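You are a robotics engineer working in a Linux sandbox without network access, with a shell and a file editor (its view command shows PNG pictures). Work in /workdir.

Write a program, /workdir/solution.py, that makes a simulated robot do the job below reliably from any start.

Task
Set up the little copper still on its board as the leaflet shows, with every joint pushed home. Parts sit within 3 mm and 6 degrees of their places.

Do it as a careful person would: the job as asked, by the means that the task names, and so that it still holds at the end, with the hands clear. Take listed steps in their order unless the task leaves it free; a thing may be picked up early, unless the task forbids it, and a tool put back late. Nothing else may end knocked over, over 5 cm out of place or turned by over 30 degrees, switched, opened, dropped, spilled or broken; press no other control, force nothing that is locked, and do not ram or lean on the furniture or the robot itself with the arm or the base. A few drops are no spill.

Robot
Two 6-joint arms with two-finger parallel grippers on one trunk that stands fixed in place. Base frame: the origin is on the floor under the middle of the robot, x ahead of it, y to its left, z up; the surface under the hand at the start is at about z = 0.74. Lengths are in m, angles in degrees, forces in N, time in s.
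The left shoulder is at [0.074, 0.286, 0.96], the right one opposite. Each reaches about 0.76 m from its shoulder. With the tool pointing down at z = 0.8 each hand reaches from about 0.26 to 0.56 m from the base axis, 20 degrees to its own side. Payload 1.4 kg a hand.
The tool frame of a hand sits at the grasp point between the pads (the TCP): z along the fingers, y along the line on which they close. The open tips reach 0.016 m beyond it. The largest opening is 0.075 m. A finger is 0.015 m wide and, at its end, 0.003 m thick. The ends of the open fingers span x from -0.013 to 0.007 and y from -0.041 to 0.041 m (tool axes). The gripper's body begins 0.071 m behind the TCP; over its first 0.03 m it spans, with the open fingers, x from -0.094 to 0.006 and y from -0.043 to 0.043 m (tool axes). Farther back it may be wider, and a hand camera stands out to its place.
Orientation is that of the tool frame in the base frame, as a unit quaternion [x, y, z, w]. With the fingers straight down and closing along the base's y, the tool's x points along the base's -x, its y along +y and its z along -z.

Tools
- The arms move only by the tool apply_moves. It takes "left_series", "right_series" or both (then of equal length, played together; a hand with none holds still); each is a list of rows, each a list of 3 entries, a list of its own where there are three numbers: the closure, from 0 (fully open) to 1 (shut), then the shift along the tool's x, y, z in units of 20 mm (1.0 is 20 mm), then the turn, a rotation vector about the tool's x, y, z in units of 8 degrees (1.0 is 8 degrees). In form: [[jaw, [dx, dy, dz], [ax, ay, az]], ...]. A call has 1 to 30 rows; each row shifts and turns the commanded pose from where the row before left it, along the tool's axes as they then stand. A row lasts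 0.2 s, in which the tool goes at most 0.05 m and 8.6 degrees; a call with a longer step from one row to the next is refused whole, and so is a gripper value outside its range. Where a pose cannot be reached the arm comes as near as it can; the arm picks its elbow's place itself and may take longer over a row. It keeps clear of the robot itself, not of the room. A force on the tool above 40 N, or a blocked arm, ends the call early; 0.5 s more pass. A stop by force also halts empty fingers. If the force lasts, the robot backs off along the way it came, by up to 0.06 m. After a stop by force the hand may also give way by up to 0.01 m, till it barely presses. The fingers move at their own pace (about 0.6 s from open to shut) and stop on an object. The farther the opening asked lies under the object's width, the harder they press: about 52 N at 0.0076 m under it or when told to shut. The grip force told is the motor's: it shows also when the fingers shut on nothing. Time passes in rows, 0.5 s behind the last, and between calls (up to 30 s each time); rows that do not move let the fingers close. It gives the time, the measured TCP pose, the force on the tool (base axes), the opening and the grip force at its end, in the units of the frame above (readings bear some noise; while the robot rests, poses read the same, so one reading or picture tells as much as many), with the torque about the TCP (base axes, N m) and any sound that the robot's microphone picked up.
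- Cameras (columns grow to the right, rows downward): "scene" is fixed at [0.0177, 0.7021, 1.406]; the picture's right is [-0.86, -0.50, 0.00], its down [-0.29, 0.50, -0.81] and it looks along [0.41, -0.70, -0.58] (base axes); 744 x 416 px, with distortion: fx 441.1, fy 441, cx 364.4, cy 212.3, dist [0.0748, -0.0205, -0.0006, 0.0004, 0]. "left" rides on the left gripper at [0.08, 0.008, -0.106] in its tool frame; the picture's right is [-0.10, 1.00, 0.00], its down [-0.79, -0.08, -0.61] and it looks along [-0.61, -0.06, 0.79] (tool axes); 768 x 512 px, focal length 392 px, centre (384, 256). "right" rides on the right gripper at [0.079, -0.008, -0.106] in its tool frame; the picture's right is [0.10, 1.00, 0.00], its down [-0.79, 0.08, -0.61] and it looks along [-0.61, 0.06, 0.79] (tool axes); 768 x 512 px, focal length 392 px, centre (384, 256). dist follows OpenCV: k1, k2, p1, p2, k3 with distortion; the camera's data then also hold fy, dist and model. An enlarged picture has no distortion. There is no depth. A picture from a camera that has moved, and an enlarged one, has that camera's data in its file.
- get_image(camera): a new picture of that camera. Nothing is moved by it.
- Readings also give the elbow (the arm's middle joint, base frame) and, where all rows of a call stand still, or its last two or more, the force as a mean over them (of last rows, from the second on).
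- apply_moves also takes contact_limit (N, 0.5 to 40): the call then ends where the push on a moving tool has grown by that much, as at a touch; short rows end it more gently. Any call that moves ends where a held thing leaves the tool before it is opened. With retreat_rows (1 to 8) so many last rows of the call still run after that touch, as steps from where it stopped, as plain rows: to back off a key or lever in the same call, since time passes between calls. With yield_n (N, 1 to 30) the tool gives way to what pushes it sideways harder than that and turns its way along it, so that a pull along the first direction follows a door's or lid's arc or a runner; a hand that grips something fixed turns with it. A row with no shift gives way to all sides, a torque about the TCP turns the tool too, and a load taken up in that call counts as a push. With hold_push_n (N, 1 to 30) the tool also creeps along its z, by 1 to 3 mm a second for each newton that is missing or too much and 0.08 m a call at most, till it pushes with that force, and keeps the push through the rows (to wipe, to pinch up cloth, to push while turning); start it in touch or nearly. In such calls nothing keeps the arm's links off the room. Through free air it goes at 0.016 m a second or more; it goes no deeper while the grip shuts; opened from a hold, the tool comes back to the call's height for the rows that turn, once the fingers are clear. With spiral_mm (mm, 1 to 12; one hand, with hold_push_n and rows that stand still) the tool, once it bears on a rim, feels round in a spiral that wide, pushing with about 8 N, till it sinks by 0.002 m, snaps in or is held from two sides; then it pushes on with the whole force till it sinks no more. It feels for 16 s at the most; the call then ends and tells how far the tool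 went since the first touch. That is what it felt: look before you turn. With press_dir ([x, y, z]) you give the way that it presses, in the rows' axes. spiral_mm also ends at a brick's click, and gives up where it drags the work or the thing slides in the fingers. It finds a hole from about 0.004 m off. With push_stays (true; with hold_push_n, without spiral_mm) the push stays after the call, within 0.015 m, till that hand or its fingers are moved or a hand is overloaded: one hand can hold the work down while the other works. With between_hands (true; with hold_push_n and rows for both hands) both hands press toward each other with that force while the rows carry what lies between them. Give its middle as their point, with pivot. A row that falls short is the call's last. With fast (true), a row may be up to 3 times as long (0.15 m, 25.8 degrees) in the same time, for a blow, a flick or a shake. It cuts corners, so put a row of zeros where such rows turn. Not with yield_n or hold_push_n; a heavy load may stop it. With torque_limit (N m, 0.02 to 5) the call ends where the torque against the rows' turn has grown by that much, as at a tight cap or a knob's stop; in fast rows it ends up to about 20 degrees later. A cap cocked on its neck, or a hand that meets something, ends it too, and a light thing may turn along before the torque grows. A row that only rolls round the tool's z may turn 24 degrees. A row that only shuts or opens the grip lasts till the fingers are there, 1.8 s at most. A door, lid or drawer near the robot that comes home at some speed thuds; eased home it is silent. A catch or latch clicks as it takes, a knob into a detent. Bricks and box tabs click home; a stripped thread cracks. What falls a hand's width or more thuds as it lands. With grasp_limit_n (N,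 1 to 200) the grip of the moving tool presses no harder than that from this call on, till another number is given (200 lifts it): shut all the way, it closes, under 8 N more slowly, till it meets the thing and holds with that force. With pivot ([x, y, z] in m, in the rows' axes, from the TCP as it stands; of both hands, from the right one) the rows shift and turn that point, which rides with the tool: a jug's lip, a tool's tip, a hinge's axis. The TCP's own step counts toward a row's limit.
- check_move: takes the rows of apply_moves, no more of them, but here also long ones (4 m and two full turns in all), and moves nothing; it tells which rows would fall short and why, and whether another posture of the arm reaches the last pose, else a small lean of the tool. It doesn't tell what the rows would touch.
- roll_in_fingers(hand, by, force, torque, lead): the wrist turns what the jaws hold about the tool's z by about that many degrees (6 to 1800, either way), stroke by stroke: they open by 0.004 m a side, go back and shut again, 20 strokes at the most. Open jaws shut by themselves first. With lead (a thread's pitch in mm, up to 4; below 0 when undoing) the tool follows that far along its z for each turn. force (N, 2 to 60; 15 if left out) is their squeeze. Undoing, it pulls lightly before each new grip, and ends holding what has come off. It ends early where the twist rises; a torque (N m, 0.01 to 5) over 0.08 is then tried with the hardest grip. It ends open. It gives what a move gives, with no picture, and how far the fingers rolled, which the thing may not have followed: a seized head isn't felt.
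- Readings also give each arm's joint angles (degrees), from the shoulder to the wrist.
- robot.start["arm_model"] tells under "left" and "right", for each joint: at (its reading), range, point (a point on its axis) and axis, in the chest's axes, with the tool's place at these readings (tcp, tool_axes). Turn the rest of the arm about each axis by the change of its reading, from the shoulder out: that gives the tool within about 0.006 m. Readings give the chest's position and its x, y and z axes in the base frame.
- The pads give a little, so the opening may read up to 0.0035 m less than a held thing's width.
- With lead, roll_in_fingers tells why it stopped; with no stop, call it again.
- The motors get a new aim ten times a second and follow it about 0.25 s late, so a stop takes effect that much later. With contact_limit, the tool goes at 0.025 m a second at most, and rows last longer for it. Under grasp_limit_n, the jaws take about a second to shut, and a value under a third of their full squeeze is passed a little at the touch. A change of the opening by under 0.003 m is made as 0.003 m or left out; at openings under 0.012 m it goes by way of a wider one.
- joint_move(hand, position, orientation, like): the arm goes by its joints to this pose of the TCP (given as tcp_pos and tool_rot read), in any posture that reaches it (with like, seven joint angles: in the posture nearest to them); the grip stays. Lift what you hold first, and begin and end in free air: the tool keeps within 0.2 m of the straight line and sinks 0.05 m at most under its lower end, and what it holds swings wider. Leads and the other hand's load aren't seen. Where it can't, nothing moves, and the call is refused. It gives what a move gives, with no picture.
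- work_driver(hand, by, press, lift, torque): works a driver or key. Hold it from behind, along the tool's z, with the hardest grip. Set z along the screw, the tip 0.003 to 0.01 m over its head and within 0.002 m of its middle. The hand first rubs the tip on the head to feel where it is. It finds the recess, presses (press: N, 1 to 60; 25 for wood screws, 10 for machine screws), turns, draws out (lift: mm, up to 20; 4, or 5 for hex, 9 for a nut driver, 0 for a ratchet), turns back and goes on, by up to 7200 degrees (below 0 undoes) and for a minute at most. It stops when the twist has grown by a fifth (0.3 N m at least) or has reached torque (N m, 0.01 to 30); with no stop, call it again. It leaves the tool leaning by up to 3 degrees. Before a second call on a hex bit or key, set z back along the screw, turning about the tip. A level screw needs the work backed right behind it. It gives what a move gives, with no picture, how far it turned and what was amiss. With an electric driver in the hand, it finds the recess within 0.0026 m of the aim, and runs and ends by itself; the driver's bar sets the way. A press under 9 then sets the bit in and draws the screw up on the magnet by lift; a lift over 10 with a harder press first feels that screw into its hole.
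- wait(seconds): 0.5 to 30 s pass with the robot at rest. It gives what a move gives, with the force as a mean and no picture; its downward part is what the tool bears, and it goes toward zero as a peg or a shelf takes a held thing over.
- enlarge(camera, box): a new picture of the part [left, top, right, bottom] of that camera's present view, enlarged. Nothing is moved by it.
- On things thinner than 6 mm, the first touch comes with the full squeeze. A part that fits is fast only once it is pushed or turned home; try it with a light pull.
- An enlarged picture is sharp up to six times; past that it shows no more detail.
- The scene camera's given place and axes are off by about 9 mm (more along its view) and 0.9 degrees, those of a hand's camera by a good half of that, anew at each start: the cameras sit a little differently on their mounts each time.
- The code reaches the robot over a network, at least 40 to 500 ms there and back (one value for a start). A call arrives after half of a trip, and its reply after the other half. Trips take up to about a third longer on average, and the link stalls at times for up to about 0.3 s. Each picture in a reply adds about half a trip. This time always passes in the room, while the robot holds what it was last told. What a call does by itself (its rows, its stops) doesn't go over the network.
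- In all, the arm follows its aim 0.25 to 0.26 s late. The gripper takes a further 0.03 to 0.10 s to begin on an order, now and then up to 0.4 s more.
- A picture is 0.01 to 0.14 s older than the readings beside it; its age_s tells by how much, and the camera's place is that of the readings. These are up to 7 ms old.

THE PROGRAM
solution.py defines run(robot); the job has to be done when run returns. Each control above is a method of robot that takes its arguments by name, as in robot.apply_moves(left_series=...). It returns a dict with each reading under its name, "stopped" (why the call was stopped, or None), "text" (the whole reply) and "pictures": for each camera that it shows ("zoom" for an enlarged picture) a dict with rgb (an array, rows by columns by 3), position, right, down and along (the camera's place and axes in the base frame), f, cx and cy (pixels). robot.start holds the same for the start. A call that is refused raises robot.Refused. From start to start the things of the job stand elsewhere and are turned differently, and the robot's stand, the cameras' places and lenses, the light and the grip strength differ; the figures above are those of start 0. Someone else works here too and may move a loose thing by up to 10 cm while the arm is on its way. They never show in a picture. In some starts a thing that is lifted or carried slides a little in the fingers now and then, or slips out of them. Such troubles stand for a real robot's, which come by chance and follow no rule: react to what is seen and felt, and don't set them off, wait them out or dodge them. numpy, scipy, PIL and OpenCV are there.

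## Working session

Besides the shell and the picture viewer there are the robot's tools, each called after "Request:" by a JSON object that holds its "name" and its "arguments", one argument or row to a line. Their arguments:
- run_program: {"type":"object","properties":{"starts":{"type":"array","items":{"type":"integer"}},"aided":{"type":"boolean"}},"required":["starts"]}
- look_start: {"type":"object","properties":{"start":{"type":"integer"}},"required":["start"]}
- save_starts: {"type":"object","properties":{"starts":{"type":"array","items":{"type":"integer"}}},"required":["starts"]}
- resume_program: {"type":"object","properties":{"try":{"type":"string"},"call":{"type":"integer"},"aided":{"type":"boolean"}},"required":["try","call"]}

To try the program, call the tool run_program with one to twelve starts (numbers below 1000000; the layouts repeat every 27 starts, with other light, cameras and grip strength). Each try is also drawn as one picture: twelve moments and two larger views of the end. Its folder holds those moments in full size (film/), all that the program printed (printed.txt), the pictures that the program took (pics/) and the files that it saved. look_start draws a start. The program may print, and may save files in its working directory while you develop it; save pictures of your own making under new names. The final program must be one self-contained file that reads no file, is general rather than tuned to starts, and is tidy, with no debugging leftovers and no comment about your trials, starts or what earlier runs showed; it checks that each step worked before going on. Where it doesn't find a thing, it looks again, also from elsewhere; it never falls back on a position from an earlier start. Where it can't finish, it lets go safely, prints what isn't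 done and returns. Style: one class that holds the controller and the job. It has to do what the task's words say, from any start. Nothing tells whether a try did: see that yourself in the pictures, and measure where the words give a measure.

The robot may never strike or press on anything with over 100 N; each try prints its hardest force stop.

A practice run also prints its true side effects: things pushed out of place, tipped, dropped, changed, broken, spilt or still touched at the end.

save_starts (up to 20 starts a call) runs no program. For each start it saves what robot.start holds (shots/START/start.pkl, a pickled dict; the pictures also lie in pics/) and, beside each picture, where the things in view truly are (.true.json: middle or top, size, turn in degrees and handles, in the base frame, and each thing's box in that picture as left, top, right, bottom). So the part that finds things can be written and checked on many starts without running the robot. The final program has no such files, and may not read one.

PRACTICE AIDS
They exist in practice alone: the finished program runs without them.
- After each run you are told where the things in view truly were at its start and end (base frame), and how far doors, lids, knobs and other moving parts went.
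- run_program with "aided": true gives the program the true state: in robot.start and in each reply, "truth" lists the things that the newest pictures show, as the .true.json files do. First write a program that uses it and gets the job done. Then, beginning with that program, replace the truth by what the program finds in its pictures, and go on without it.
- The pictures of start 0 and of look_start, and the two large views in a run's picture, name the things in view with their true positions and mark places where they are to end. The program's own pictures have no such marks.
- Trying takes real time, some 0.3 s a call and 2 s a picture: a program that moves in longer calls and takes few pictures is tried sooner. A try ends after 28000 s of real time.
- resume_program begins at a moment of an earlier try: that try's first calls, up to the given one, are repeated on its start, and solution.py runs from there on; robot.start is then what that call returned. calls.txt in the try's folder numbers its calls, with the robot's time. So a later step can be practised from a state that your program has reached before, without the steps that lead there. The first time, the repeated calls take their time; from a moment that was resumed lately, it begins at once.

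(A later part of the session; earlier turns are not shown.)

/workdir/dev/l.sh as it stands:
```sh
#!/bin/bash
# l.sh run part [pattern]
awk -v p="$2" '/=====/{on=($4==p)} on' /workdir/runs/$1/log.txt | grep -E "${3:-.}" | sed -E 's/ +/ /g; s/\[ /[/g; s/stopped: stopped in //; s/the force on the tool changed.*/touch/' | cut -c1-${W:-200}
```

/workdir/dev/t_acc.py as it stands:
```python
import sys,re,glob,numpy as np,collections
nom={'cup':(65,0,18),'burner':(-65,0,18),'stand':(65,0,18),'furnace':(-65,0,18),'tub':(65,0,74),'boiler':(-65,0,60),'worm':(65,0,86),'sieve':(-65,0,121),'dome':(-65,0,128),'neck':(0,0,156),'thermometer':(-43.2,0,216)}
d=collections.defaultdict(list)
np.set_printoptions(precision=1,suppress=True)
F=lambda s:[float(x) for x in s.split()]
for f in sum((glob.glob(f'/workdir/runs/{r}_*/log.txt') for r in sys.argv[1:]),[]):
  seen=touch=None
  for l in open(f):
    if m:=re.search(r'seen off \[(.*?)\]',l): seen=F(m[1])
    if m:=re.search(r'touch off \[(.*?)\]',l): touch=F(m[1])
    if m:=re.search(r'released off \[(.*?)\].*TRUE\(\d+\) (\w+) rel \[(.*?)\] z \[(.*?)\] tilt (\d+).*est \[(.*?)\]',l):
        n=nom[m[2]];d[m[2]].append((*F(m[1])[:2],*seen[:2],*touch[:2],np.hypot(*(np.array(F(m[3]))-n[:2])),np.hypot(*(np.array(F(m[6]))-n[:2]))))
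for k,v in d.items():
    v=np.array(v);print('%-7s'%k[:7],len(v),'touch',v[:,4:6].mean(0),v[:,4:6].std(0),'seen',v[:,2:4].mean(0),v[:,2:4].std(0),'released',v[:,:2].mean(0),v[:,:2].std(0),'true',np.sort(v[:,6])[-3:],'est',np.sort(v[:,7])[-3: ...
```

Request:
{"name": "run_program", "arguments": {
  "starts": [1019,1020,1021,1022,1023,1024,1025,1026,1027,1028],
  "aided": true
}}

```text
start 1019: the program ran to its end; ended at 1563 s after 855 calls; force stops 0; side effects: none; picture: runs/028_start1019/film.png
truly, at the start (base frame, m): still board middle [0.392, 0.012, 0.754], turned 0.0 degrees; spirit burner middle [0.364, 0.207, 0.758], turned 160.0 degrees; iron furnace middle [0.733, 0.234, 0.766], turned -116.0 degrees; copper boiler middle [0.54, 0.177, 0.778], turned -87.0 degrees; herb sieve middle [0.524, 0.317, 0.756], turned -127.0 degrees; copper dome middle [0.383, 0.301, 0.77], turned 100.0 degrees; tasting cup middle [0.465, -0.518, 0.761], turned -86.0 degrees; tub stand middle [0.711, -0.464, 0.772], turned 13.0 degrees; cooling tub middle [0.605, -0.032, 0.778], turned 8.0 degrees; copper worm middle [0.34, -0.27, 0.781], turned -46.0 degrees; swan neck middle [0.514, -0.287, 0.782], turned -157.0 degrees; thermometer middle [0.596, -0.432, 0.752], turned 74.0 degrees; thermometer holder middle [0.38, -0.475, 0.749], turned -90.0 degrees; pipe holder middle [0.515, -0.287, 0.759], turned -157.0 degrees
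truly, at the end (base frame, m): still board middle [0.392, 0.012, 0.754], turned 0.0 degrees; spirit burner middle [0.327, 0.013, 0.775], turned 131.0 degrees; iron furnace middle [0.328, 0.013, 0.784], turned -160.0 degrees; copper boiler middle [0.328, 0.012, 0.838], turned -118.0 degrees; copper dome middle [0.327, 0.012, 0.898], turned 49.0 degrees; tasting cup middle [0.457, 0.012, 0.779], turned -14.0 degrees; tub stand middle [0.457, 0.012, 0.79], turned -1.0 degrees; cooling tub middle [0.456, 0.011, 0.852], turned 31.0 degrees; copper worm middle [0.456, 0.011, 0.867], turned -10.0 degrees; swan neck middle [0.392, 0.012, 0.932], turned 0.0 degrees; thermometer middle [0.349, 0.012, 0.968], turned 131.0 degrees; thermometer holder middle [0.38, -0.475, 0.749], turned -90.0 degrees
The still is set up.
advance the sieve is not where it was

start 1020: the program ran to its end; ended at 1033 s after 738 calls; force stops 0; side effects: none; picture: runs/028_start1020/film.png
truly, at the start (base frame, m): still board middle [0.409, -0.043, 0.754], turned -160.0 degrees; iron furnace middle [0.284, 0.189, 0.766], turned -98.0 degrees; copper boiler middle [0.425, 0.15, 0.778], turned -87.0 degrees; herb sieve middle [0.445, 0.406, 0.756], turned -38.0 degrees; copper dome middle [0.493, 0.304, 0.77], turned 62.0 degrees; tasting cup middle [0.528, -0.211, 0.761], turned -122.0 degrees; tub stand middle [0.237, -0.234, 0.772], turned 83.0 degrees; cooling tub middle [0.372, -0.304, 0.778], turned 61.0 degrees; copper worm middle [0.427, -0.203, 0.781], turned 154.0 degrees; swan neck middle [0.372, -0.405, 0.782], turned 177.0 degrees; thermometer middle [0.179, -0.406, 0.752], turned 86.0 degrees; pipe holder middle [0.372, -0.405, 0.759], turned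 177.0 degrees; thermometer holder middle [0.28, -0.475, 0.749], turned -90.0 degrees
truly, at the end (base frame, m): still board middle [0.409, -0.043, 0.754], turned -160.0 degrees; spirit burner middle [0.469, -0.021, 0.775], turned -88.0 degrees; iron furnace middle [0.47, -0.021, 0.784], turned -131.0 degrees; copper boiler middle [0.47, -0.021, 0.838], turned -108.0 degrees; copper dome middle [0.469, -0.02, 0.898], turned 25.0 degrees; tasting cup middle [0.348, -0.065, 0.779], turned -95.0 degrees; tub stand middle [0.348, -0.066, 0.79], turned 20.0 degrees; cooling tub middle [0.347, -0.066, 0.852], turned 99.0 degrees; copper worm middle [0.348, -0.066, 0.867], turned -180.0 degrees; swan neck middle [0.409, -0.043, 0.932], turned -160.0 degrees; thermometer middle [0.45, -0.028, 0.968], turned -110.0 degrees; thermometer holder middle [0.28, -0.475, 0.749], turned -90.0 degrees; pipe holder middle [0.372, -0.405, 0.759], turned 177.0 degrees
The still is set up.

start 1021: the program ran to its end; ended at 1331 s after 741 calls; force stops 0; side effects: none; picture: runs/028_start1021/film.png
truly, at the start (base frame, m): still board middle [0.538, -0.019, 0.754], turned -8.0 degrees; spirit burner middle [0.329, 0.038, 0.758], turned 33.0 degrees; iron furnace middle [0.45, 0.14, 0.766], turned 88.0 degrees; copper boiler middle [0.615, 0.146, 0.778], turned -1.0 degrees; herb sieve middle [0.44, 0.472, 0.756], turned 91.0 degrees; copper dome middle [0.411, 0.322, 0.77], turned 124.0 degrees; tasting cup middle [0.487, -0.531, 0.761], turned 29.0 degrees; tub stand middle [0.428, -0.306, 0.772], turned 96.0 degrees; cooling tub middle [0.664, -0.517, 0.778], turned 103.0 degrees; copper worm middle [0.516, -0.17, 0.781], turned -138.0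 degrees; swan neck middle [0.567, -0.37, 0.782], turned -159.0 degrees; thermometer middle [0.37, -0.476, 0.752], turned -63.0 degrees; thermometer holder middle [0.43, -0.425, 0.749], turned -90.0 degrees; pipe holder middle [0.567, -0.37, 0.759], turned -159.0 degrees
truly, at the end (base frame, m): still board middle [0.538, -0.019, 0.754], turned -8.0 degrees; iron furnace middle [0.474, -0.009, 0.784], turned 70.0 degrees; copper boiler middle [0.475, -0.01, 0.838], turned -27.0 degrees; copper dome middle [0.474, -0.01, 0.898], turned 78.0 degrees; tasting cup middle [0.602, -0.028, 0.779], turned 91.0 degrees; tub stand middle [0.603, -0.028, 0.79], turned 172.0 degrees; cooling tub middle [0.602, -0.028, 0.852], turned 138.0 degrees; copper worm middle [0.602, -0.028, 0.867], turned -126.0 degrees; swan neck middle [0.539, -0.019, 0.932], turned -8.0 degrees; thermometer middle [0.495, -0.013, 0.968], turned -1.0 degrees; thermometer holder middle [0.43, -0.425, 0.749], turned -90.0 degrees
The still is set up.

start 1022: the program ran to its end; ended at 1203 s after 743 calls; force stops 0; side effects: none; picture: runs/028_start1022/film.png
truly, at the start (base frame, m): still board middle [0.44, -0.042, 0.754], turned -95.0 degrees; spirit burner middle [0.303, 0.188, 0.758], turned -52.0 degrees; iron furnace middle [0.56, 0.33, 0.766], turned 41.0 degrees; copper boiler middle [0.598, 0.174, 0.778], turned -102.0 degrees; herb sieve middle [0.309, -0.067, 0.756], turned -107.0 degrees; copper dome middle [0.39, 0.166, 0.77], turned -63.0 degrees; tasting cup middle [0.577, -0.33, 0.761], turned -72.0 degrees; tub stand middle [0.331, -0.276, 0.772], turned 37.0 degrees; cooling tub middle [0.593, -0.005, 0.778], turned 68.0 degrees; copper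 worm middle [0.567, -0.587, 0.781], turned 102.0 degrees; swan neck middle [0.444, -0.399, 0.782], turned 179.0 degrees; thermometer middle [0.301, -0.146, 0.752], turned 22.0 degrees; pipe holder middle [0.445, -0.4, 0.759], turned 179.0 degrees; thermometer holder middle [0.38, -0.475, 0.749], turned -90.0 degrees
truly, at the end (base frame, m): still board middle [0.441, -0.042, 0.754], turned -95.0 degrees; spirit burner middle [0.446, 0.023, 0.775], turned -60.0 degrees; iron furnace middle [0.447, 0.024, 0.784], turned 8.0 degrees; copper boiler middle [0.447, 0.024, 0.838], turned -123.0 degrees; copper dome middle [0.447, 0.023, 0.898], turned -81.0 degrees; tasting cup middle [0.435, -0.106, 0.779], turned -40.0 degrees; tub stand middle [0.435, -0.106, 0.79], turned 85.0 degrees; cooling tub middle [0.434, -0.107, 0.852], turned 73.0 degrees; copper worm middle [0.435, -0.107, 0.867], turned 158.0 degrees; swan neck middle [0.441, -0.042, 0.932], turned -95.0 degrees; thermometer middle [0.444, 0.002, 0.968], turned 41.0 degrees; thermometer holder middle [0.38, -0.475, 0.749], turned -90.0 degrees; pipe holder middle [0.445, -0.4, 0.759], turned 179.0 degrees
The still is set up.

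start 1023: the program ran to its end; ended at 1233 s after 798 calls; force stops 0; side effects: none; picture: runs/028_start1023/film.png
truly, at the start (base frame, m): still board middle [0.508, -0.034, 0.754], turned 21.0 degrees; spirit burner middle [0.44, 0.309, 0.758], turned 172.0 degrees; iron furnace middle [0.39, 0.178, 0.766], turned 33.0 degrees; copper boiler middle [0.562, 0.218, 0.778], turned -79.0 degrees; herb sieve middle [0.297, 0.469, 0.756], turned 52.0 degrees; copper dome middle [0.525, 0.331, 0.77], turned 87.0 degrees; tasting cup middle [0.477, -0.452, 0.761], turned 89.0 degrees; tub stand middle [0.38, -0.26, 0.772], turned -122.0 degrees; cooling tub middle [0.624, -0.197, 0.778], turned 173.0 degrees; copper worm middle [0.32, -0.387, 0.781], turned -180.0 degrees; swan neck middle [0.534, -0.337, 0.782], turned -159.0 degrees; thermometer middle [0.634, -0.486, 0.752], turned -68.0 degrees; thermometer holder middle [0.38, -0.425, 0.749], turned -90.0 degrees; pipe holder middle [0.534, -0.337, 0.759], turned -159.0 degrees
truly, at the end (base frame, m): still board middle [0.508, -0.034, 0.754], turned 21.0 degrees; spirit burner middle [0.448, -0.058, 0.775], turned 128.0 degrees; iron furnace middle [0.448, -0.058, 0.784], turned 10.0 degrees; copper boiler middle [0.448, -0.057, 0.838], turned -111.0 degrees; copper dome middle [0.448, -0.058, 0.898], turned 36.0 degrees; tasting cup middle [0.569, -0.01, 0.779], turned 144.0 degrees; tub stand middle [0.569, -0.01, 0.79], turned -159.0 degrees; cooling tub middle [0.569, -0.01, 0.852], turned -163.0 degrees; copper worm middle [0.568, -0.01, 0.867], turned -123.0 degrees; swan neck middle [0.509, -0.034, 0.932], turned 22.0 degrees; thermometer middle [0.468, -0.05, 0.968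], turned -14.0 degrees; thermometer holder middle [0.38, -0.425, 0.749], turned -90.0 degrees
The still is set up.

start 1024: the program ran to its end; ended at 1316 s after 777 calls; force stops 0; side effects: none; picture: runs/028_start1024/film.png
truly, at the start (base frame, m): still board middle [0.412, -0.158, 0.754], turned 170.0 degrees; spirit burner middle [0.588, 0.316, 0.758], turned -132.0 degrees; iron furnace middle [0.35, 0.194, 0.766], turned -79.0 degrees; copper boiler middle [0.573, 0.094, 0.778], turned 33.0 degrees; herb sieve middle [0.445, 0.073, 0.756], turned -98.0 degrees; copper dome middle [0.431, 0.346, 0.77], turned -79.0 degrees; tasting cup middle [0.532, -0.558, 0.761], turned -42.0 degrees; tub stand middle [0.556, -0.418, 0.772], turned 91.0 degrees; cooling tub middle [0.482, -0.306, 0.778], turned -95.0 degrees; copper worm middle [0.575, -0.31, 0.781], turned -44.0 degrees; swan neck middle [0.41, -0.432, 0.782], turned -174.0 degrees; thermometer middle [0.318, -0.516, 0.752], turned -10.0 degrees; pipe holder middle [0.41, -0.432, 0.759], turned -174.0 degrees; thermometer holder middle [0.38, -0.525, 0.749], turned -90.0 degrees
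truly, at the end (base frame, m): still board middle [0.412, -0.158, 0.754], turned 170.0 degrees; spirit burner middle [0.476, -0.17, 0.775], turned 172.0 degrees; iron furnace middle [0.477, -0.169, 0.784], turned -121.0 degrees; copper boiler middle [0.477, -0.17, 0.838], turned 6.0 degrees; copper dome middle [0.476, -0.169, 0.898], turned -134.0 degrees; tasting cup middle [0.348, -0.146, 0.779], turned 14.0 degrees; tub stand middle [0.348, -0.147, 0.79], turned -10.0 degrees; cooling tub middle [0.349, -0.146, 0.852], turned -68.0 degrees; copper worm middle [0.348, -0.146, 0.867], turned -16.0 degrees; swan neck middle [0.412, -0.158, 0.932], turned 170.0 degrees; thermometer middle [0.455, -0.166, 0.968], turned 46.0 degrees; thermometer holder middle [0.38, -0.525, 0.749], turned -90.0 degrees; pipe holder middle [0.41, -0.432, 0.759], turned -174.0 degrees
The still is set up.

start 1025: the program ran to its end; ended at 1296 s after 769 calls; force stops 0; side effects: none; picture: runs/028_start1025/film.png
truly, at the start (base frame, m): still board middle [0.387, -0.035, 0.754], turned -88.0 degrees; spirit burner middle [0.32, 0.34, 0.758], turned 115.0 degrees; iron furnace middle [0.221, 0.162, 0.766], turned 155.0 degrees; copper boiler middle [0.427, 0.198, 0.778], turned -124.0 degrees; herb sieve middle [0.355, 0.505, 0.756], turned -83.0 degrees; copper dome middle [0.439, 0.379, 0.77], turned 19.0 degrees; tasting cup middle [0.568, -0.227, 0.761], turned -140.0 degrees; tub stand middle [0.222, -0.08, 0.772], turned 55.0 degrees; cooling tub middle [0.537, 0.02, 0.778], turned 31.0 degrees; copper worm middle [0.511, -0.49, 0.781], turned -1.0 degrees; swan neck middle [0.397, -0.253, 0.782], turned -166.0 degrees; thermometer middle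 [0.35, -0.442, 0.752], turned -102.0 degrees; pipe holder middle [0.397, -0.253, 0.759], turned -166.0 degrees; thermometer holder middle [0.28, -0.425, 0.749], turned -90.0 degrees
truly, at the end (base frame, m): still board middle [0.387, -0.035, 0.754], turned -88.0 degrees; spirit burner middle [0.385, 0.03, 0.775], turned 62.0 degrees; iron furnace middle [0.384, 0.03, 0.784], turned 129.0 degrees; copper boiler middle [0.384, 0.03, 0.838], turned -146.0 degrees; copper dome middle [0.384, 0.03, 0.898], turned -29.0 degrees; tasting cup middle [0.389, -0.1, 0.779], turned -120.0 degrees; tub stand middle [0.39, -0.099, 0.79], turned 93.0 degrees; cooling tub middle [0.39, -0.099, 0.852], turned 18.0 degrees; copper worm middle [0.39, -0.099, 0.867], turned 51.0 degrees; swan neck middle [0.387, -0.035, 0.932], turned -88.0 degrees; thermometer middle [0.385, 0.008, 0.968], turned -36.0 degrees; thermometer holder middle [0.28, -0.425, 0.749], turned -90.0 degrees
The still is set up.
advance the cup is not where it was

start 1026: the program ran to its end; ended at 1152 s after 736 calls; force stops 0; side effects: none; picture: runs/028_start1026/film.png
truly, at the start (base frame, m): still board middle [0.425, -0.042, 0.754], turned -87.0 degrees; spirit burner middle [0.577, 0.074, 0.758], turned -38.0 degrees; iron furnace middle [0.294, 0.209, 0.766], turned -163.0 degrees; copper boiler middle [0.435, 0.174, 0.778], turned -177.0 degrees; herb sieve middle [0.497, 0.418, 0.756], turned -96.0 degrees; copper dome middle [0.308, 0.345, 0.77], turned 59.0 degrees; tasting cup middle [0.428, -0.507, 0.761], turned 16.0 degrees; tub stand middle [0.352, -0.28, 0.772], turned 95.0 degrees; cooling tub middle [0.531, -0.263, 0.778], turned 37.0 degrees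; copper worm middle [0.682, -0.386, 0.781], turned -95.0 degrees; swan neck middle [0.428, -0.369, 0.782], turned 178.0 degrees; thermometer middle [0.274, -0.452, 0.752], turned 17.0 degrees; pipe holder middle [0.429, -0.369, 0.759], turned 178.0 degrees; thermometer holder middle [0.33, -0.475, 0.749], turned -90.0 degrees
truly, at the end (base frame, m): still board middle [0.425, -0.042, 0.754], turned -87.0 degrees; spirit burner middle [0.422, 0.023, 0.775], turned -47.0 degrees; iron furnace middle [0.422, 0.023, 0.784], turned 176.0 degrees; copper boiler middle [0.421, 0.023, 0.838], turned 166.0 degrees; copper dome middle [0.421, 0.023, 0.898], turned 6.0 degrees; tasting cup middle [0.429, -0.106, 0.779], turned 71.0 degrees; tub stand middle [0.429, -0.107, 0.79], turned 93.0 degrees; cooling tub middle [0.428, -0.108, 0.852], turned 59.0 degrees; copper worm middle [0.428, -0.108, 0.867], turned -56.0 degrees; swan neck middle [0.425, -0.043, 0.932], turned -87.0 degrees; thermometer middle [0.422, 0.001, 0.968], turned 119.0 degrees; thermometer holder middle [0.33, -0.475, 0.749], turned -90.0 degrees; pipe holder middle [0.429, -0.369, 0.759], turned 178.0 degrees
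The still is set up.

start 1027: the program ran to its end; ended at 1829 s after 989 calls; force stops 0; side effects: none; picture: runs/028_start1027/film.png
truly, at the start (base frame, m): still board middle [0.342, -0.17, 0.754], turned -160.0 degrees; spirit burner middle [0.31, 0.025, 0.758], turned -140.0 degrees; iron furnace middle [0.397, 0.144, 0.766], turned 142.0 degrees; copper boiler middle [0.56, 0.101, 0.778], turned 169.0 degrees; herb sieve middle [0.43, 0.359, 0.756], turned -110.0 degrees; copper dome middle [0.263, 0.286, 0.77], turned 156.0 degrees; tasting cup middle [0.509, -0.457, 0.761], turned -114.0 degrees; tub stand middle [0.369, -0.571, 0.772], turned -7.0 degrees; cooling tub middle [0.561, -0.038, 0.778], turned 158.0 degrees; copper worm middle [0.555, -0.186, 0.781], turned 70.0 degrees; swan neck middle [0.335, -0.386, 0.782], turned 169.0 degrees; thermometer middle [0.548, -0.539, 0.752], turned -169.0 degrees; pipe holder middle [0.336, -0.386, 0.759], turned 169.0 degrees; thermometer holder middle [0.33, -0.475, 0.749], turned -90.0 degrees
truly, at the end (base frame, m): still board middle [0.342, -0.17, 0.754], turned -160.0 degrees; spirit burner middle [0.403, -0.148, 0.775], turned -165.0 degrees; iron furnace middle [0.403, -0.148, 0.784], turned 123.0 degrees; copper boiler middle [0.404, -0.149, 0.838], turned 137.0 degrees; copper dome middle [0.403, -0.149, 0.898], turned 107.0 degrees; tasting cup middle [0.282, -0.192, 0.779], turned -72.0 degrees; tub stand middle [0.281, -0.193, 0.79], turned 21.0 degrees; cooling tub middle [0.28, -0.193, 0.852], turned 159.0 degrees; copper worm middle [0.28, -0.193, 0.867], turned 83.0 degrees; swan neck middle [0.341, -0.171, 0.932], turned -160.0 degrees; thermometer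 middle [0.382, -0.156, 0.968], turned -125.0 degrees; thermometer holder middle [0.33, -0.475, 0.749], turned -90.0 degrees; pipe holder middle [0.336, -0.386, 0.759], turned 169.0 degrees
The still is set up.
advance the dome has slid in the fingers; advance the dome has slid in the fingers; advance the thermometer is not where it was; advance the thermometer is not where it was; advance the thermometer is not where it was; advance the thermometer is not where it was; advance the thermometer is not where it was; advance the thermometer is not where it was

start 1028: the program ran to its end; ended at 1216 s after 821 calls; force stops 0; side effects: none; picture: runs/028_start1028/film.png
truly, at the start (base frame, m): still board middle [0.429, -0.044, 0.754], turned 26.0 degrees; spirit burner middle [0.191, 0.384, 0.758], turned 124.0 degrees; iron furnace middle [0.251, 0.216, 0.766], turned 37.0 degrees; copper boiler middle [0.418, 0.151, 0.778], turned -85.0 degrees; herb sieve middle [0.413, 0.44, 0.756], turned -144.0 degrees; copper dome middle [0.434, 0.329, 0.77], turned 86.0 degrees; tasting cup middle [0.341, -0.503, 0.761], turned -117.0 degrees; tub stand middle [0.312, -0.232, 0.772], turned -157.0 degrees; cooling tub middle [0.533, -0.266, 0.778], turned -39.0 degrees; copper worm middle [0.201, -0.502, 0.781], turned 132.0 degrees; swan neck middle [0.501, -0.411, 0.782], turned 146.0 degrees; thermometer middle [0.206, -0.407, 0.752], turned -35.0 degrees; thermometer holder middle [0.28, -0.475, 0.749], turned -90.0 degrees; pipe holder middle [0.501, -0.412, 0.759], turned 146.0 degrees
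truly, at the end (base frame, m): still board middle [0.429, -0.044, 0.754], turned 26.0 degrees; iron furnace middle [0.37, -0.071, 0.784], turned 5.0 degrees; copper boiler middle [0.37, -0.071, 0.838], turned -112.0 degrees; copper dome middle [0.37, -0.072, 0.898], turned 28.0 degrees; tasting cup middle [0.488, -0.015, 0.779], turned -53.0 degrees; tub stand middle [0.487, -0.015, 0.79], turned -154.0 degrees; cooling tub middle [0.486, -0.016, 0.852], turned -5.0 degrees; copper worm middle [0.487, -0.016, 0.867], turned -135.0 degrees; swan neck middle [0.429, -0.044, 0.932], turned 26.0 degrees; thermometer middle [0.39, -0.062, 0.968], turned -69.0 degrees; thermometer holder middle [0.28, -0.475, 0.749], turned -90.0 degrees
The still is set up.
```

```bash
cd /workdir; W=210 dev/l.sh 028_start1027 thermometer "plan|TROUBLE|gripped|REFOUND|examined|look .*ther:[0-9]+/0.[0-4]" | sed -E 's/ grasp .* tilt/ tilt/; s/(look [0-9]+ \[[^]]*\]).*(ther:[0-9\/.]+).*/\1 \2/' | head -50; W=200 dev/l.sh 028_start1027 dome "plan|TROUBLE|gripped|on the pads|in hand" | head -20; python3 dev/t_acc.py 028 | cut -c1-200 | sed -E 's/touch.*true/true/'
```

```text
[721 1257s] plan thermometer right seat cost 0.73 tilt 20 q [-27. 61. 59. 38. 92. 5.] -> [23. 6. 96. 56. 91. 5.] goal [0.38 -0.16 0.96] lean 0
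[730 1283s] look 90 ['right'] ther:370/0.33
[730 1283s] TROUBLE advance the thermometer is not where it was
[753 1324s] examined thermometer 0.62/2650 picture 97 [540.97 -546.55 751.65] lean 0 [0.55 -0.54 0.75] 0
[753 1324s] REFOUND thermometer [540.94 -546.55 739.96] lean 0 TRUE(753) thermometer rel [-67.37 417.2 ] z [0. 24.] tilt 0 yaw -169.0 est [-66.25 418.02] lean 0.0
[753 1324s] plan thermometer right seat cost 0.74 tilt 20 q [-27. 62. 59. 38. 92. 6.] -> [23. 6. 97. 56. 91. 5.] goal [0.38 -0.16 0.96] lean 0
[759 1340s] look 99 ['right'] ther:368/0.34
[759 1340s] TROUBLE advance the thermometer is not where it was
[782 1397s] examined thermometer 0.53/2682 picture 106 [540.57 -547.6 751.53] lean 1 [0.55 -0.54 0.75] 0
[782 1397s] REFOUND thermometer [540.63 -547.32 739.96] lean 0 TRUE(782) thermometer rel [-67.37 417.2 ] z [0. 24.] tilt 0 yaw -169.0 est [-65.7 418.64] lean 0.0
[782 1397s] plan thermometer right seat cost 0.73 tilt 20 q [-27. 62. 59. 38. 91. 4.] -> [23. 6. 97. 56. 91. 5.] goal [0.38 -0.16 0.96] lean 0
[790 1416s] look 108 ['right'] ther:365/0.36
[790 1416s] TROUBLE advance the thermometer is not where it was
[813 1476s] examined thermometer 0.64/2639 picture 115 [539.98 -547.43 751.97] lean 1 [0.55 -0.54 0.75] 0
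[813 1476s] REFOUND thermometer [540.1 -547.49 739.96] lean 0 TRUE(813) thermometer rel [-67.37 417.2 ] z [0. 24.] tilt 0 yaw -169.0 est [-61.77 419.2 ] lean 0.0
[813 1476s] plan thermometer right seat cost 0.73 tilt 20 q [-27. 61. 59. 38. 91. 2.] -> [23. 6. 97. 56. 91. 4.] goal [0.38 -0.16 0.96] lean 0
[823 1497s] look 117 ['right'] ther:371/0.34
[823 1497s] TROUBLE advance the thermometer is not where it was
[846 1540s] examined thermometer 0.63/2671 picture 124 [539.36 -547.18 752.19] lean 0 [0.55 -0.54 0.75] 0
[846 1540s] REFOUND thermometer [539.29 -547.25 739.96] lean 0 TRUE(846) thermometer rel [-67.37 417.2 ] z [0. 24.] tilt 0 yaw -169.0 est [-60.88 418.64] lean 0.0
[846 1540s] plan thermometer right seat cost 0.73 tilt 20 q [-28. 61. 60. 38. 90. 1.] -> [23. 6. 97. 56. 91. 4.] goal [0.38 -0.16 0.96] lean 0
[852 1555s] look 126 ['right'] ther:369/0.34
[852 1555s] TROUBLE advance the thermometer is not where it was
[875 1613s] examined thermometer 0.63/2554 picture 133 [541.9 -547.16 751.3 ] lean 1 [0.55 -0.54 0.75] 0
[875 1613s] REFOUND thermometer [542.07 -547.04 739.96] lean 0 TRUE(875) thermometer rel [-67.37 417.2 ] z [0. 24.] tilt 0 yaw -169.0 est [-63.57 419.38] lean 0.0
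[875 1613s] plan thermometer right seat cost 0.74 tilt 20 q [-27. 62. 58. 38. 89. 0.] -> [23. 6. 97. 56. 91. 4.] goal [0.38 -0.16 0.96] lean 0
[880 1626s] look 135 ['right'] ther:374/0.37
[880 1626s] TROUBLE advance the thermometer is not where it was
[903 1685s] examined thermometer 0.62/2660 picture 142 [539.8 -545.81 753.07] lean 0 [0.55 -0.54 0.75] 0
[903 1685s] REFOUND thermometer [539.82 -545.83 739.96] lean 0 TRUE(903) thermometer rel [-67.37 417.2 ] z [0. 24.] tilt 0 yaw -169.0 est [-60.68 417.76] lean 0.0
[903 1685s] plan thermometer right seat cost 0.73 tilt 20 q [-27. 61. 60. 38. 89. -1.] -> [23. 6. 97. 56. 91. 4.] goal [0.38 -0.16 0.96] lean 0
[912 1705s] look 144 ['right'] ther:363/0.41
[916 1712s] gripped thermometer width 28.3 of 30.0 [0.15 0.18 -0.07 -2.24 1.46 1.03]
[918 1714s] plan thermometer right seat cost 0.74 tilt 20 q [-28. 60. 55. 44. 89. -2.] -> [23. 5. 99. 54. 90. 4.] goal [0.38 -0.16 0.96] lean 0
[538 929s] plan dome right seat cost 1.58 grasp [0. 0. 55.] w 21 pad [-3. 0. 12.] tilt 40 q [70. 60. 60. 18. 91. 1.] -> [24. -4. 125. 17. 94. 5.] goal [0.4 -0.15 0.87] lean 0
[553 965s] gripped dome width 20.0 of 21.0 [1.21 2.45 3.26 9.99 -4.12 -2.46]
[555 967s] in hand dome 0.48/1041 0.82/1005 0.51/1031 0.83/1013 0.48/1047 0.34/1059 0.55/985 0.36/1065 0.57/992 [-2.29 0.31 2.21 -0.13 -0.69 0.18]
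[555 967s] on the pads [-3. 0. 12.] -> [-0.43 0.06 14.48]
[563 982s] TROUBLE advance the dome has slid in the fingers
[565 987s] plan dome right seat cost 1.58 grasp [0. 0. 55.] w 21 pad [-3. 0. 12.] tilt 40 q [70. 60. 60. 18. 91. 1.] -> [24. -4. 125. 17. 94. 5.] goal [0.4 -0.15 0.87] lean 0
[578 1008s] gripped dome width 20.0 of 21.0 [1.31 2.85 2.53 17.01 -1.83 5.86]
[580 1010s] in hand dome 0.82/1005 0.81/1010 0.81/1004 0.39/1047 0.43/1005 0.81/1013 0.80/1006 0.49/973 0.42/842 [-2.7 0.64 3.3 -0.38 -0.84 0.25]
[580 1010s] on the pads [-3. 0. 12.] -> [-0.88 0.2 14.68]
[588 1025s] TROUBLE advance the dome has slid in the fingers
[592 1038s] plan dome right seat cost 1.58 grasp [0. 0. 55.] w 21 pad [-3. 0. 12.] tilt 40 q [70. 61. 59. 19. 91. 1.] -> [24. -4. 125. 17. 94. 5.] goal [0.4 -0.15 0.87] lean 0
[607 1068s] gripped dome width 20.0 of 21.0 [0.71 1.92 3.24 5.73 0.68 2.73]
[609 1070s] on the pads [-3. 0. 12.] -> [-0.32 0.17 14.76]
[609 1070s] plan dome right seat cost 1.03 grasp [0. 0. 55.] w 21 pad [-0.32 0.17 14.76] tilt 40 q [69. 59. 54. 26. 90. 1.] -> [24. -4. 124. 19. 94. 5.] goal [0.4 -0.15 0.87] lean 0
cup     10 true [1.  1.  1.1] est [0.6 0.8 0.8]
burner  10 true [1.  1.1 1.1] est [0.8 0.8 0.8]
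stand   10 true [1.  1.2 1.3] est [0.6 0.9 1. ]
furnace 10 true [1.3 1.4 1.6] est [0.8 1.  1. ]
tub     10 true [1.2 1.5 2. ] est [0.9 1.2 1.7]
boiler  10 true [1.1 1.4 1.6] est [0.6 0.7 0.7]
worm    10 true [1.2 1.4 1.5] est [1.3 1.4 1.8]
sieve   10 true [1.3 1.4 1.7] est [0.8 0.9 0.9]
dome    10 true [1.4 1.5 1.6] est [0.9 0.9 1.2]
neck    10 true [1.4 1.4 2. ] est [0.8 1.3 1.4]
thermom 10 true [1.  1.  1.2] est [0.6 0.6 1.1]
```

```bash
cd /workdir; wc -l src/*.py; ls runs | tail -25
```

```text
    22 src/10_head.py
    85 src/20_shapes.py
   274 src/30_geom.py
   289 src/40_vision.py
   305 src/50_arm.py
   144 src/60_parts.py
   178 src/70_find.py
   369 src/80_class.py
   260 src/82_survey.py
   216 src/83_plan.py
   311 src/84_handle.py
   113 src/86_job.py
   141 src/95_debug.py
  2707 total
022_start32
023_start33
024_start31
025_start31
026_start6
027_start20
027_start21
027_start22
027_start23
027_start24
027_start25
027_start26
027_start38
027_start41
027_start42
028_start1019
028_start1020
028_start1021
028_start1022
028_start1023
028_start1024
028_start1025
028_start1026
028_start1027
028_start1028
```

```bash
cd /workdir; cat src/84_handle.py
```

```text
    # ------------------------------------------------------------ taking and putting

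    def shed(self, arm):
        """Lets go, as low as the hand can get, of a part that the shutting fingers have caught as it slipped."""
        tools = shifted(arm.tool.pose, np.outer(np.arange(0, -0.25, -0.005), UP))
        _, q, room = order_for(arm, tools)
        free = np.cumprod((room > 0) & (self.gaps(arm, q, tools, arm.width, self.around(arm)) > 5 * MM))
        self.slide(arm, tools[max(free.sum() - 1, 0)], 0.004, touch=6)
        self.open_to(arm, open_width(arm.width))

    def draw_back(self, arm):
        """Draws a hand out from among the things: straight up with a part, else the freest way."""
        arm.command, arm.bears = arm.reading, False
        if arm.jaw == 1 and arm.width > SHUT and not arm.holds:
            self.shed(arm)
        tool = arm.tool.pose
        direction = UP if arm.holds else self.way_in(arm, tool, arm.width, self.around(arm))[1]
        lengths = np.arange(0, PARTS[arm.holds].over + 0.011 if arm.holds else APPROACH + 0.011, 0.005)
        tools = shifted(tool, np.outer(lengths, direction))
        gaps = self.gaps(arm, order_for(arm, tools)[1], tools, arm.width, self.around(arm), self.load_of(arm))
        if (best := np.minimum(gaps, 0.022).argmax()) > 0:
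            self.slide(arm, tools[best], 0.008)

    def rise(self, arm):
        """Lifts a hand straight up, as far as it is free to go, out of the spaces in which things may lie unseen."""
        heights, load = np.arange(0, 0.2, 0.01), self.load_of(arm)
        tools = shifted(arm.tool.pose, np.outer(heights, UP))
        _, q, room = order_for(arm, tools)
        gaps, risks = (self.gaps(arm, q, tools, arm.width, things, load)
                       for things in (self.obstacles(), self.hazards()))
        gaps = np.minimum(gaps, self.gaps_to_other(arm, q, tools))
        free = np.cumprod((heights == 0) | ((room > 2 * DEG) & (gaps > min(gaps[0], 0.01) - MM))) > 0
        if (best := np.where(free, np.minimum(risks + 0.01 * heights, 0.01), -1).argmax()) > 0:
            self.slide(arm, tools[best])

    def sight_part(self, arm, name):
        """Looks at a part that is about to be taken, and makes sure that it is still there."""
        thing = self.things[name]
        if thing.parent is None:
            thing.prior = table_doubt(thing.mean, 3 * MM, 3 * DEG)
        length, share = backing(self.look([arm])[1], name)
        if name in self.lost or (length > 100 and share < (0.4 if thing.parent is None else 0.25)):
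            self.lose(name)
            raise Trouble(f"the {name} is not where it was")
        return thing.pose

    def take(self, name, plan):
        """Brings the open fingers round a part, by sight, and shuts them."""
        arm, thing, grasp = plan.arm, self.things[name], plan.grasp
        thing.pose, thing.mean = thing.pose @ plan.twin, thing.mean @ plan.twin
        tool = thing.pose @ grasp.frame
        direction = self.way_in(arm, tool, open_width(grasp.width), self.around(arm))[1]
        self.open_to(arm, open_width(grasp.width))
        with self.trying(arm, name, tool):
            self.travel(arm, shifted(tool, APPROACH * direction))
            near = shifted(self.sight_part(arm, name) @ grasp.frame, 0.018 * direction)
            self.slide(arm, near, touch=12)
            self.settle(arm, near, 1.0 * MM)
            tool = self.sight_part(arm, name) @ grasp.frame
            for _ in range(3):
                self.slide(arm, tool, 0.005, touch=8)
                if norm(difference(tool, arm.tool.pose)[:3]) < 3 * MM:
                    break
                arm.command = arm.reading
            else:
                raise Trouble(f"the fingers met something on their way to the {name}")
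            self.settle(arm, tool, 0.8 * MM)
            self.grip(arm, name, grasp)

    def pick(self, name, plan):
        """Takes a part and lifts it. If it then hangs by the very tips, it is put down to be taken anew."""
        arm, thing, lift = plan.arm, self.things[name], self.lift_for(name)
        self.park(self.other(arm))
        self.worker = arm
        self.take(name, plan)
        self.slide(arm, shifted(arm.tool.pose, lift), 0.008)
        self.look([arm])
        meant, middle = (apply(frame, plan.grasp.middle[None])[0]
                         for frame in (inverse(plan.grasp.frame), self.things[name].mean))
        log("on the pads", meant * 1000, "->", middle * 1000)  #DBG
        insecure = norm(middle - meant) > 3 * MM and (middle[2] > 13.5 * MM or middle[0] > 3.5 * MM)
        if insecure and thing.parent is None and self.retaken.count(name) < 2:
            self.retaken.append(name)
            if plan.cost < GOOD_ENOUGH:
                self.put_down(arm, thing.pose)
            else:
                self.set_aside(arm)
            raise Trouble(f"the {name} has slid in the fingers")

    def pass_on(self, arm, plan):
        """Holds a part out in the air for the other hand to take it, and lets go of it."""
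        name, held, taker = arm.holds, self.things[arm.holds], self.other(arm)
        self.travel(arm, self.tool_at(arm, plan.goal))
        self.look([arm])
        arm.holds, self.things[name] = None, body(held.pose, spread(6 * MM, 3 * DEG), body(np.eye(4)))
        try:
            self.take(name, plan.onward)
        finally:
            if not taker.holds:
                arm.holds, self.things[name] = name, held
                self.lost.discard(name)
        self.worker = taker
        self.open_and_leave(arm)
        self.look([taker])

    @contextmanager
    def trying(self, arm, name, tool):
        """Notes the tool's pose as one to avoid if the step fails while the part is still at hand."""
        try:
            yield
        except Trouble:
            if name not in self.lost:
                arm.failures.append(tool)
            raise

    def grip(self, arm, name, grasp):
        """Shuts the fingers on a part, which from then on rides with the tool."""
        self.open_to(arm, 0.0, grasp_limit_n=grasp.force)
        self.call("wait", seconds=0.5)
        log("gripped", name, "width %.1f of %.1f" % (arm.width * 1000, grasp.width * 1000), difference(arm.tool.pose, self.things[name].pose @ grasp.frame) * 1000)  #DBG
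        if not max(grasp.width - 4.5 * MM, 0.3 * grasp.width) < arm.width < grasp.width + 4 * MM:
            self.open_to(arm, open_width(grasp.width))
            raise Trouble(f"the fingers did not close on the {name} as they should")
        held = self.things[name] = body(self.things[name].pose, GRIP_DOUBT, arm.tool)
        held.mean[1, 3] -= apply(held.mean, grasp.middle[None])[0, 1]
        arm.holds, arm.grasp, arm.held_width, arm.spell = name, grasp, arm.width, arm.spell + 1

    def tool_at(self, arm, goal, height=0.0):
        """The tool's pose that has the held part at a height over the goal."""
        return shifted(goal, height * UP) @ inverse(self.things[arm.holds].mean)

    def height_over(self, arm, goal):
        return self.things[arm.holds].pose[2, 3] - goal[2, 3]

    def lower(self, arm, goal):
        """Lowers the held part straight down to the goal's height, or till it bears on something."""
        for _ in range(3):
            drop = self.height_over(arm, goal) + 2 * MM
            if drop < 3.5 * MM or not self.slide(arm, shifted(arm.tool.pose, -drop * UP), 0.003, touch=8):
                break

    def press(self, arm):
        """Pushes the held part down, in steps that take back what the soft arm yields sideways, and eases off again."""
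        rest = arm.reading
        for _ in range(3):
            deeper = nudged(arm.command,
                            difference(rest, arm.reading) * (1, 1, 0, 1, 1, 1) - np.r_[1.5 * MM * UP, 0, 0, 0])
            self.play(arm, np.array([arm.command, deeper, deeper]))
        log("pressed", arm.force, difference(arm.reading, rest) * np.repeat((1000, 1 / DEG), 3))  #DBG
        for _ in range(2):
            self.play(arm, np.array([arm.command, arm.reading, arm.reading]))

    def open_and_leave(self, arm):
        arm.holds, arm.bears, arm.spell = None, False, arm.spell + 1
        self.open_to(arm, release_width(arm.grasp.width))
        direction = self.way_in(arm, arm.tool.pose, arm.width, self.around(arm))[1]
        self.slide(arm, shifted(arm.tool.pose, APPROACH * direction), 0.008)

    def let_go(self, arm, thing):
        """Draws the hand away from the part that it holds, which is now thing."""
        self.things[arm.holds] = thing
        self.open_and_leave(arm)

    def put_down(self, arm, goal):
        """Sets the held part on the table."""
        name = arm.holds
        with self.trying(arm, name, self.tool_at(arm, goal)):
            self.travel(arm, self.tool_at(arm, goal, LIFT))
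            self.look([arm])
            self.travel(arm, self.tool_at(arm, goal, LIFT))
        self.lower(arm, goal)
        self.let_go(arm, on_table(grounded(name, goal), 4 * MM, 4 * DEG))
        self.look([arm])

    def set_aside(self, arm):
        """Puts a held part on the table: so that it rests there if that can be done, else leaning as it does now."""
        name, thing = arm.holds, self.things[arm.holds]
        frames = pose(rot(2, np.arange(0, 360, 30) * DEG)) @ thing.pose
        goals = np.array([grounded(name, shifted(frame, spot - middle_of(name, frame)))
                          for spot in self.free_spots(name) for frame in frames])
        _, q, room = order_for(arm, goals @ inverse(thing.mean))
        handiest = np.argsort(strain(q, room) + 0.3 * norm(q - arm.q))[:24:3]
        self.attempt(self.park, self.other(arm))
        for goal in ([plan.goal] if (plan := self.plan(name, aside=True)) else []) + list(goals[handiest]):
            if arm.holds:
                self.attempt(self.put_down, arm, goal)

    # ------------------------------------------------------------ seating

    def aligned(self, name, goal):
        """Of the poses that seat a part, the one nearest to goal."""
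        seat = self.seat_of(name)
        if name in SYMMETRY:
            return min(seat @ twins(name, 1), key=lambda frame: norm(difference(frame, goal)[3:]))
        return pose(swing(goal[:3, 2], seat[:3, 2]) @ goal[:3, :3], seat[:3, 3])

    def centred(self, name, seat):
        """A seat, shifted within its play toward the part's place over the board, to keep the stack plumb."""
        back = (apply(self.things["board"].pose, place_on_board(name)[None])[0] - seat[:3, 3]) * (1, 1, 0)
        return shifted(seat, back * SOCKET_PLAY / max(norm(back), SOCKET_PLAY))

    def watch(self, arm, name, goal):
        """Brings the other hand's camera to where it sees the held part and its seat.

        Gives the arms to look with and the points to look at.
        """
        watcher, spec, thing = self.other(arm), PARTS[name], self.things[name]
        points = shape_of(name).coarse
        feet = [apply(goal, points[(points[:, 2] < z + spec.entry + 0.004) & (x * points[:, 0] >= 0)]) for x, z in
                ([(1, 0.0), (-1, 0.021)] if name == "neck" else [(0, 0.0)])]
        if name == "worm":
            feet = [foot + 0.06 * UP for foot in feet]
        zone = np.vstack(feet)
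        holder = unit((zone.mean(0) - (arm.tool.pose @ arm.mount)[:3, 3]))

        def worth(view):
            across = norm(np.cross(holder, unit(zone.mean(0) - lens_of(view)[:3, 3])))
            shares = [self.shown_share(view, base, self.things[base].pose, zone) for base in bases_of(name)]
            return 1.5 * across + 3 * self.shown_share(view, name, thing.pose) + 3 * min(shares)

        self.open_to(watcher, 0.0, grasp_limit_n=10)
        tool = self.vantage(watcher, zone.mean(0) + 0.015 * UP, (15, 42), (0.24, 0.42), worth)
        if tool is not None:
            self.travel(watcher, tool)
        return Rec(arms=[arm] if tool is None else [watcher, arm], zone=zone, grip=thing.mean)

    def look_closely(self, name, watch):
        return self.look(watch.arms, np.vstack([watch.zone, apply(self.things[name].pose, shape_of(name).coarse)]))

    def look_at_work(self, name, watch):
        """Looks closely at a part and its seat, and makes sure that what it goes on is still there. Gives the views."""
        views, support = self.look_closely(name, watch)
        for base in bases_of(name):
            length, share = backing(support, base)
            if base in PARTS and length > 300 and share < 0.4:
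                self.confirm(base, views)
            if base not in self.seated + ["board"] or "board" in self.lost:
                raise Trouble(f"the {base} is not where it was")
        return views

    def confirm(self, name, views):
        """Measures anew how a part sits on its base. If it does not show there, it counts as lost."""
        find = self.on_seat(name, views)
        self.lose(name)
        if find.support > 0.3:
            self.note(find)

    def line_up(self, arm, name, goal, height, watch):
        """Holds the part straight over its seat at a height, by sight. Gives the seat as last seen."""
        for _ in range(4):
            self.settle(arm, self.tool_at(arm, goal, height))
            self.look_at_work(name, watch)
            goal = self.centred(name, self.aligned(name, goal))
            miss = difference(shifted(goal, height * UP), self.things[name].pose)
            log("line up", name, "h %.0f" % (height * 1000), "miss", miss[:3] * 1000, miss[3:] / DEG)  #DBG
            slid = difference(inverse(self.things[name].mean), inverse(watch.grip))
            if norm(slid[:3]) > 5 * MM or norm(slid[3:]) > 8 * DEG:
                tools = np.array([self.tool_at(arm, goal, share * height) for share in (0, 0.5, 1)])
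                if self.nearness(arm, tools, arm.width, self.around(arm)) > GOOD_ENOUGH:
                    raise Trouble(f"the {name} has slid in the fingers")
            if norm(miss[:2]) < 1.5 * MM and abs(miss[2]) < 3 * MM and norm(miss[3:]) < 2 * DEG:
                break
        self.settle(arm, self.tool_at(arm, goal, height), 0.4 * MM)
        return goal

    def push_home(self, arm, name, goal, watch):
        """Lowers and presses the part into its seat, and takes the side load off. Gives how far off it then shows."""
        self.lower(arm, goal)
        log("touch", dbg_height(self, name, goal), arm.force)  #DBG
        arm.bears = True
        self.press(arm)
        self.settle(arm, shifted(arm.tool.pose, difference(goal, self.things[name].pose)[:3] * (1, 1, 0)), 0.6 * MM)
        self.things[name].prior = GRIP_DOUBT / 4
        self.look_closely(name, watch)
        log("seen", dbg_height(self, name, goal))  #DBG
        off, arm.bears = difference(self.things[name].pose, self.aligned(name, goal)), False
        self.predict(arm)
        return off

    def seat(self, arm, name, goal):
        """Puts the held part in its place and pushes it home."""
        spec = PARTS[name]
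        with self.trying(arm, name, self.tool_at(arm, goal)):
            self.travel(arm, self.tool_at(arm, goal, spec.over))
            watch = self.watch(arm, name, goal)
            goal = self.line_up(arm, name, goal, spec.over, watch)
            for allowed in (3 * MM, 3 * MM, spec.entry):
                low = self.tool_at(arm, goal, spec.entry + 4 * MM)
                self.slide(arm, low, 0.005, touch=10 if low[2, 3] < arm.tool.pose[2, 3] else None)
                goal = self.line_up(arm, name, goal, spec.entry + 4 * MM, watch)
                off = self.push_home(arm, name, goal, watch)
                if off[2] < allowed and norm(off[:2]) < 4 * MM and norm(off[3:]) < 6 * DEG:
                    break
            else:
                raise Trouble(f"the {name} does not go into its place")
            self.let_go(arm, body(self.aligned(name, goal), SEAT_DOUBT, self.things[spec.base]))
            self.confirm(name, self.look_at_work(name, watch))
            log("released", dbg_height(self, name, goal), dbg_truth(self, name))  #DBG
            if name not in self.seated:
                raise Trouble(f"the {name} does not sit as it should")

    def on_seat(self, name, views):
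        """The best find of a part on its seat or a little over it."""
        near = self.things[name].pose if name in self.things and self.things[name].pose[2, 2] > 0.9 else np.eye(4)
        seat, heights = self.aligned(name, near), np.arange(0, PARTS[name].entry + 4 * MM, 3.5 * MM)
        finds = [try_place(views, name, shifted(seat, height * UP), self.known([name]), SEAT_DOUBT)
                 for height in heights]
        find = max(finds, key=lambda find: find.support - 5 * abs(find.pose[2, 3] - seat[2, 3]))
        log("on seat", name, "len %.0f" % find.length, " ".join("%.2f@%.1f" % (f.support, (f.pose[2, 3] - seat[2, 3]) * 1000) for f in finds), difference(find.pose, seat) * np.repeat((1000, 1 / DEG), 3))  #DBG
        return find
```

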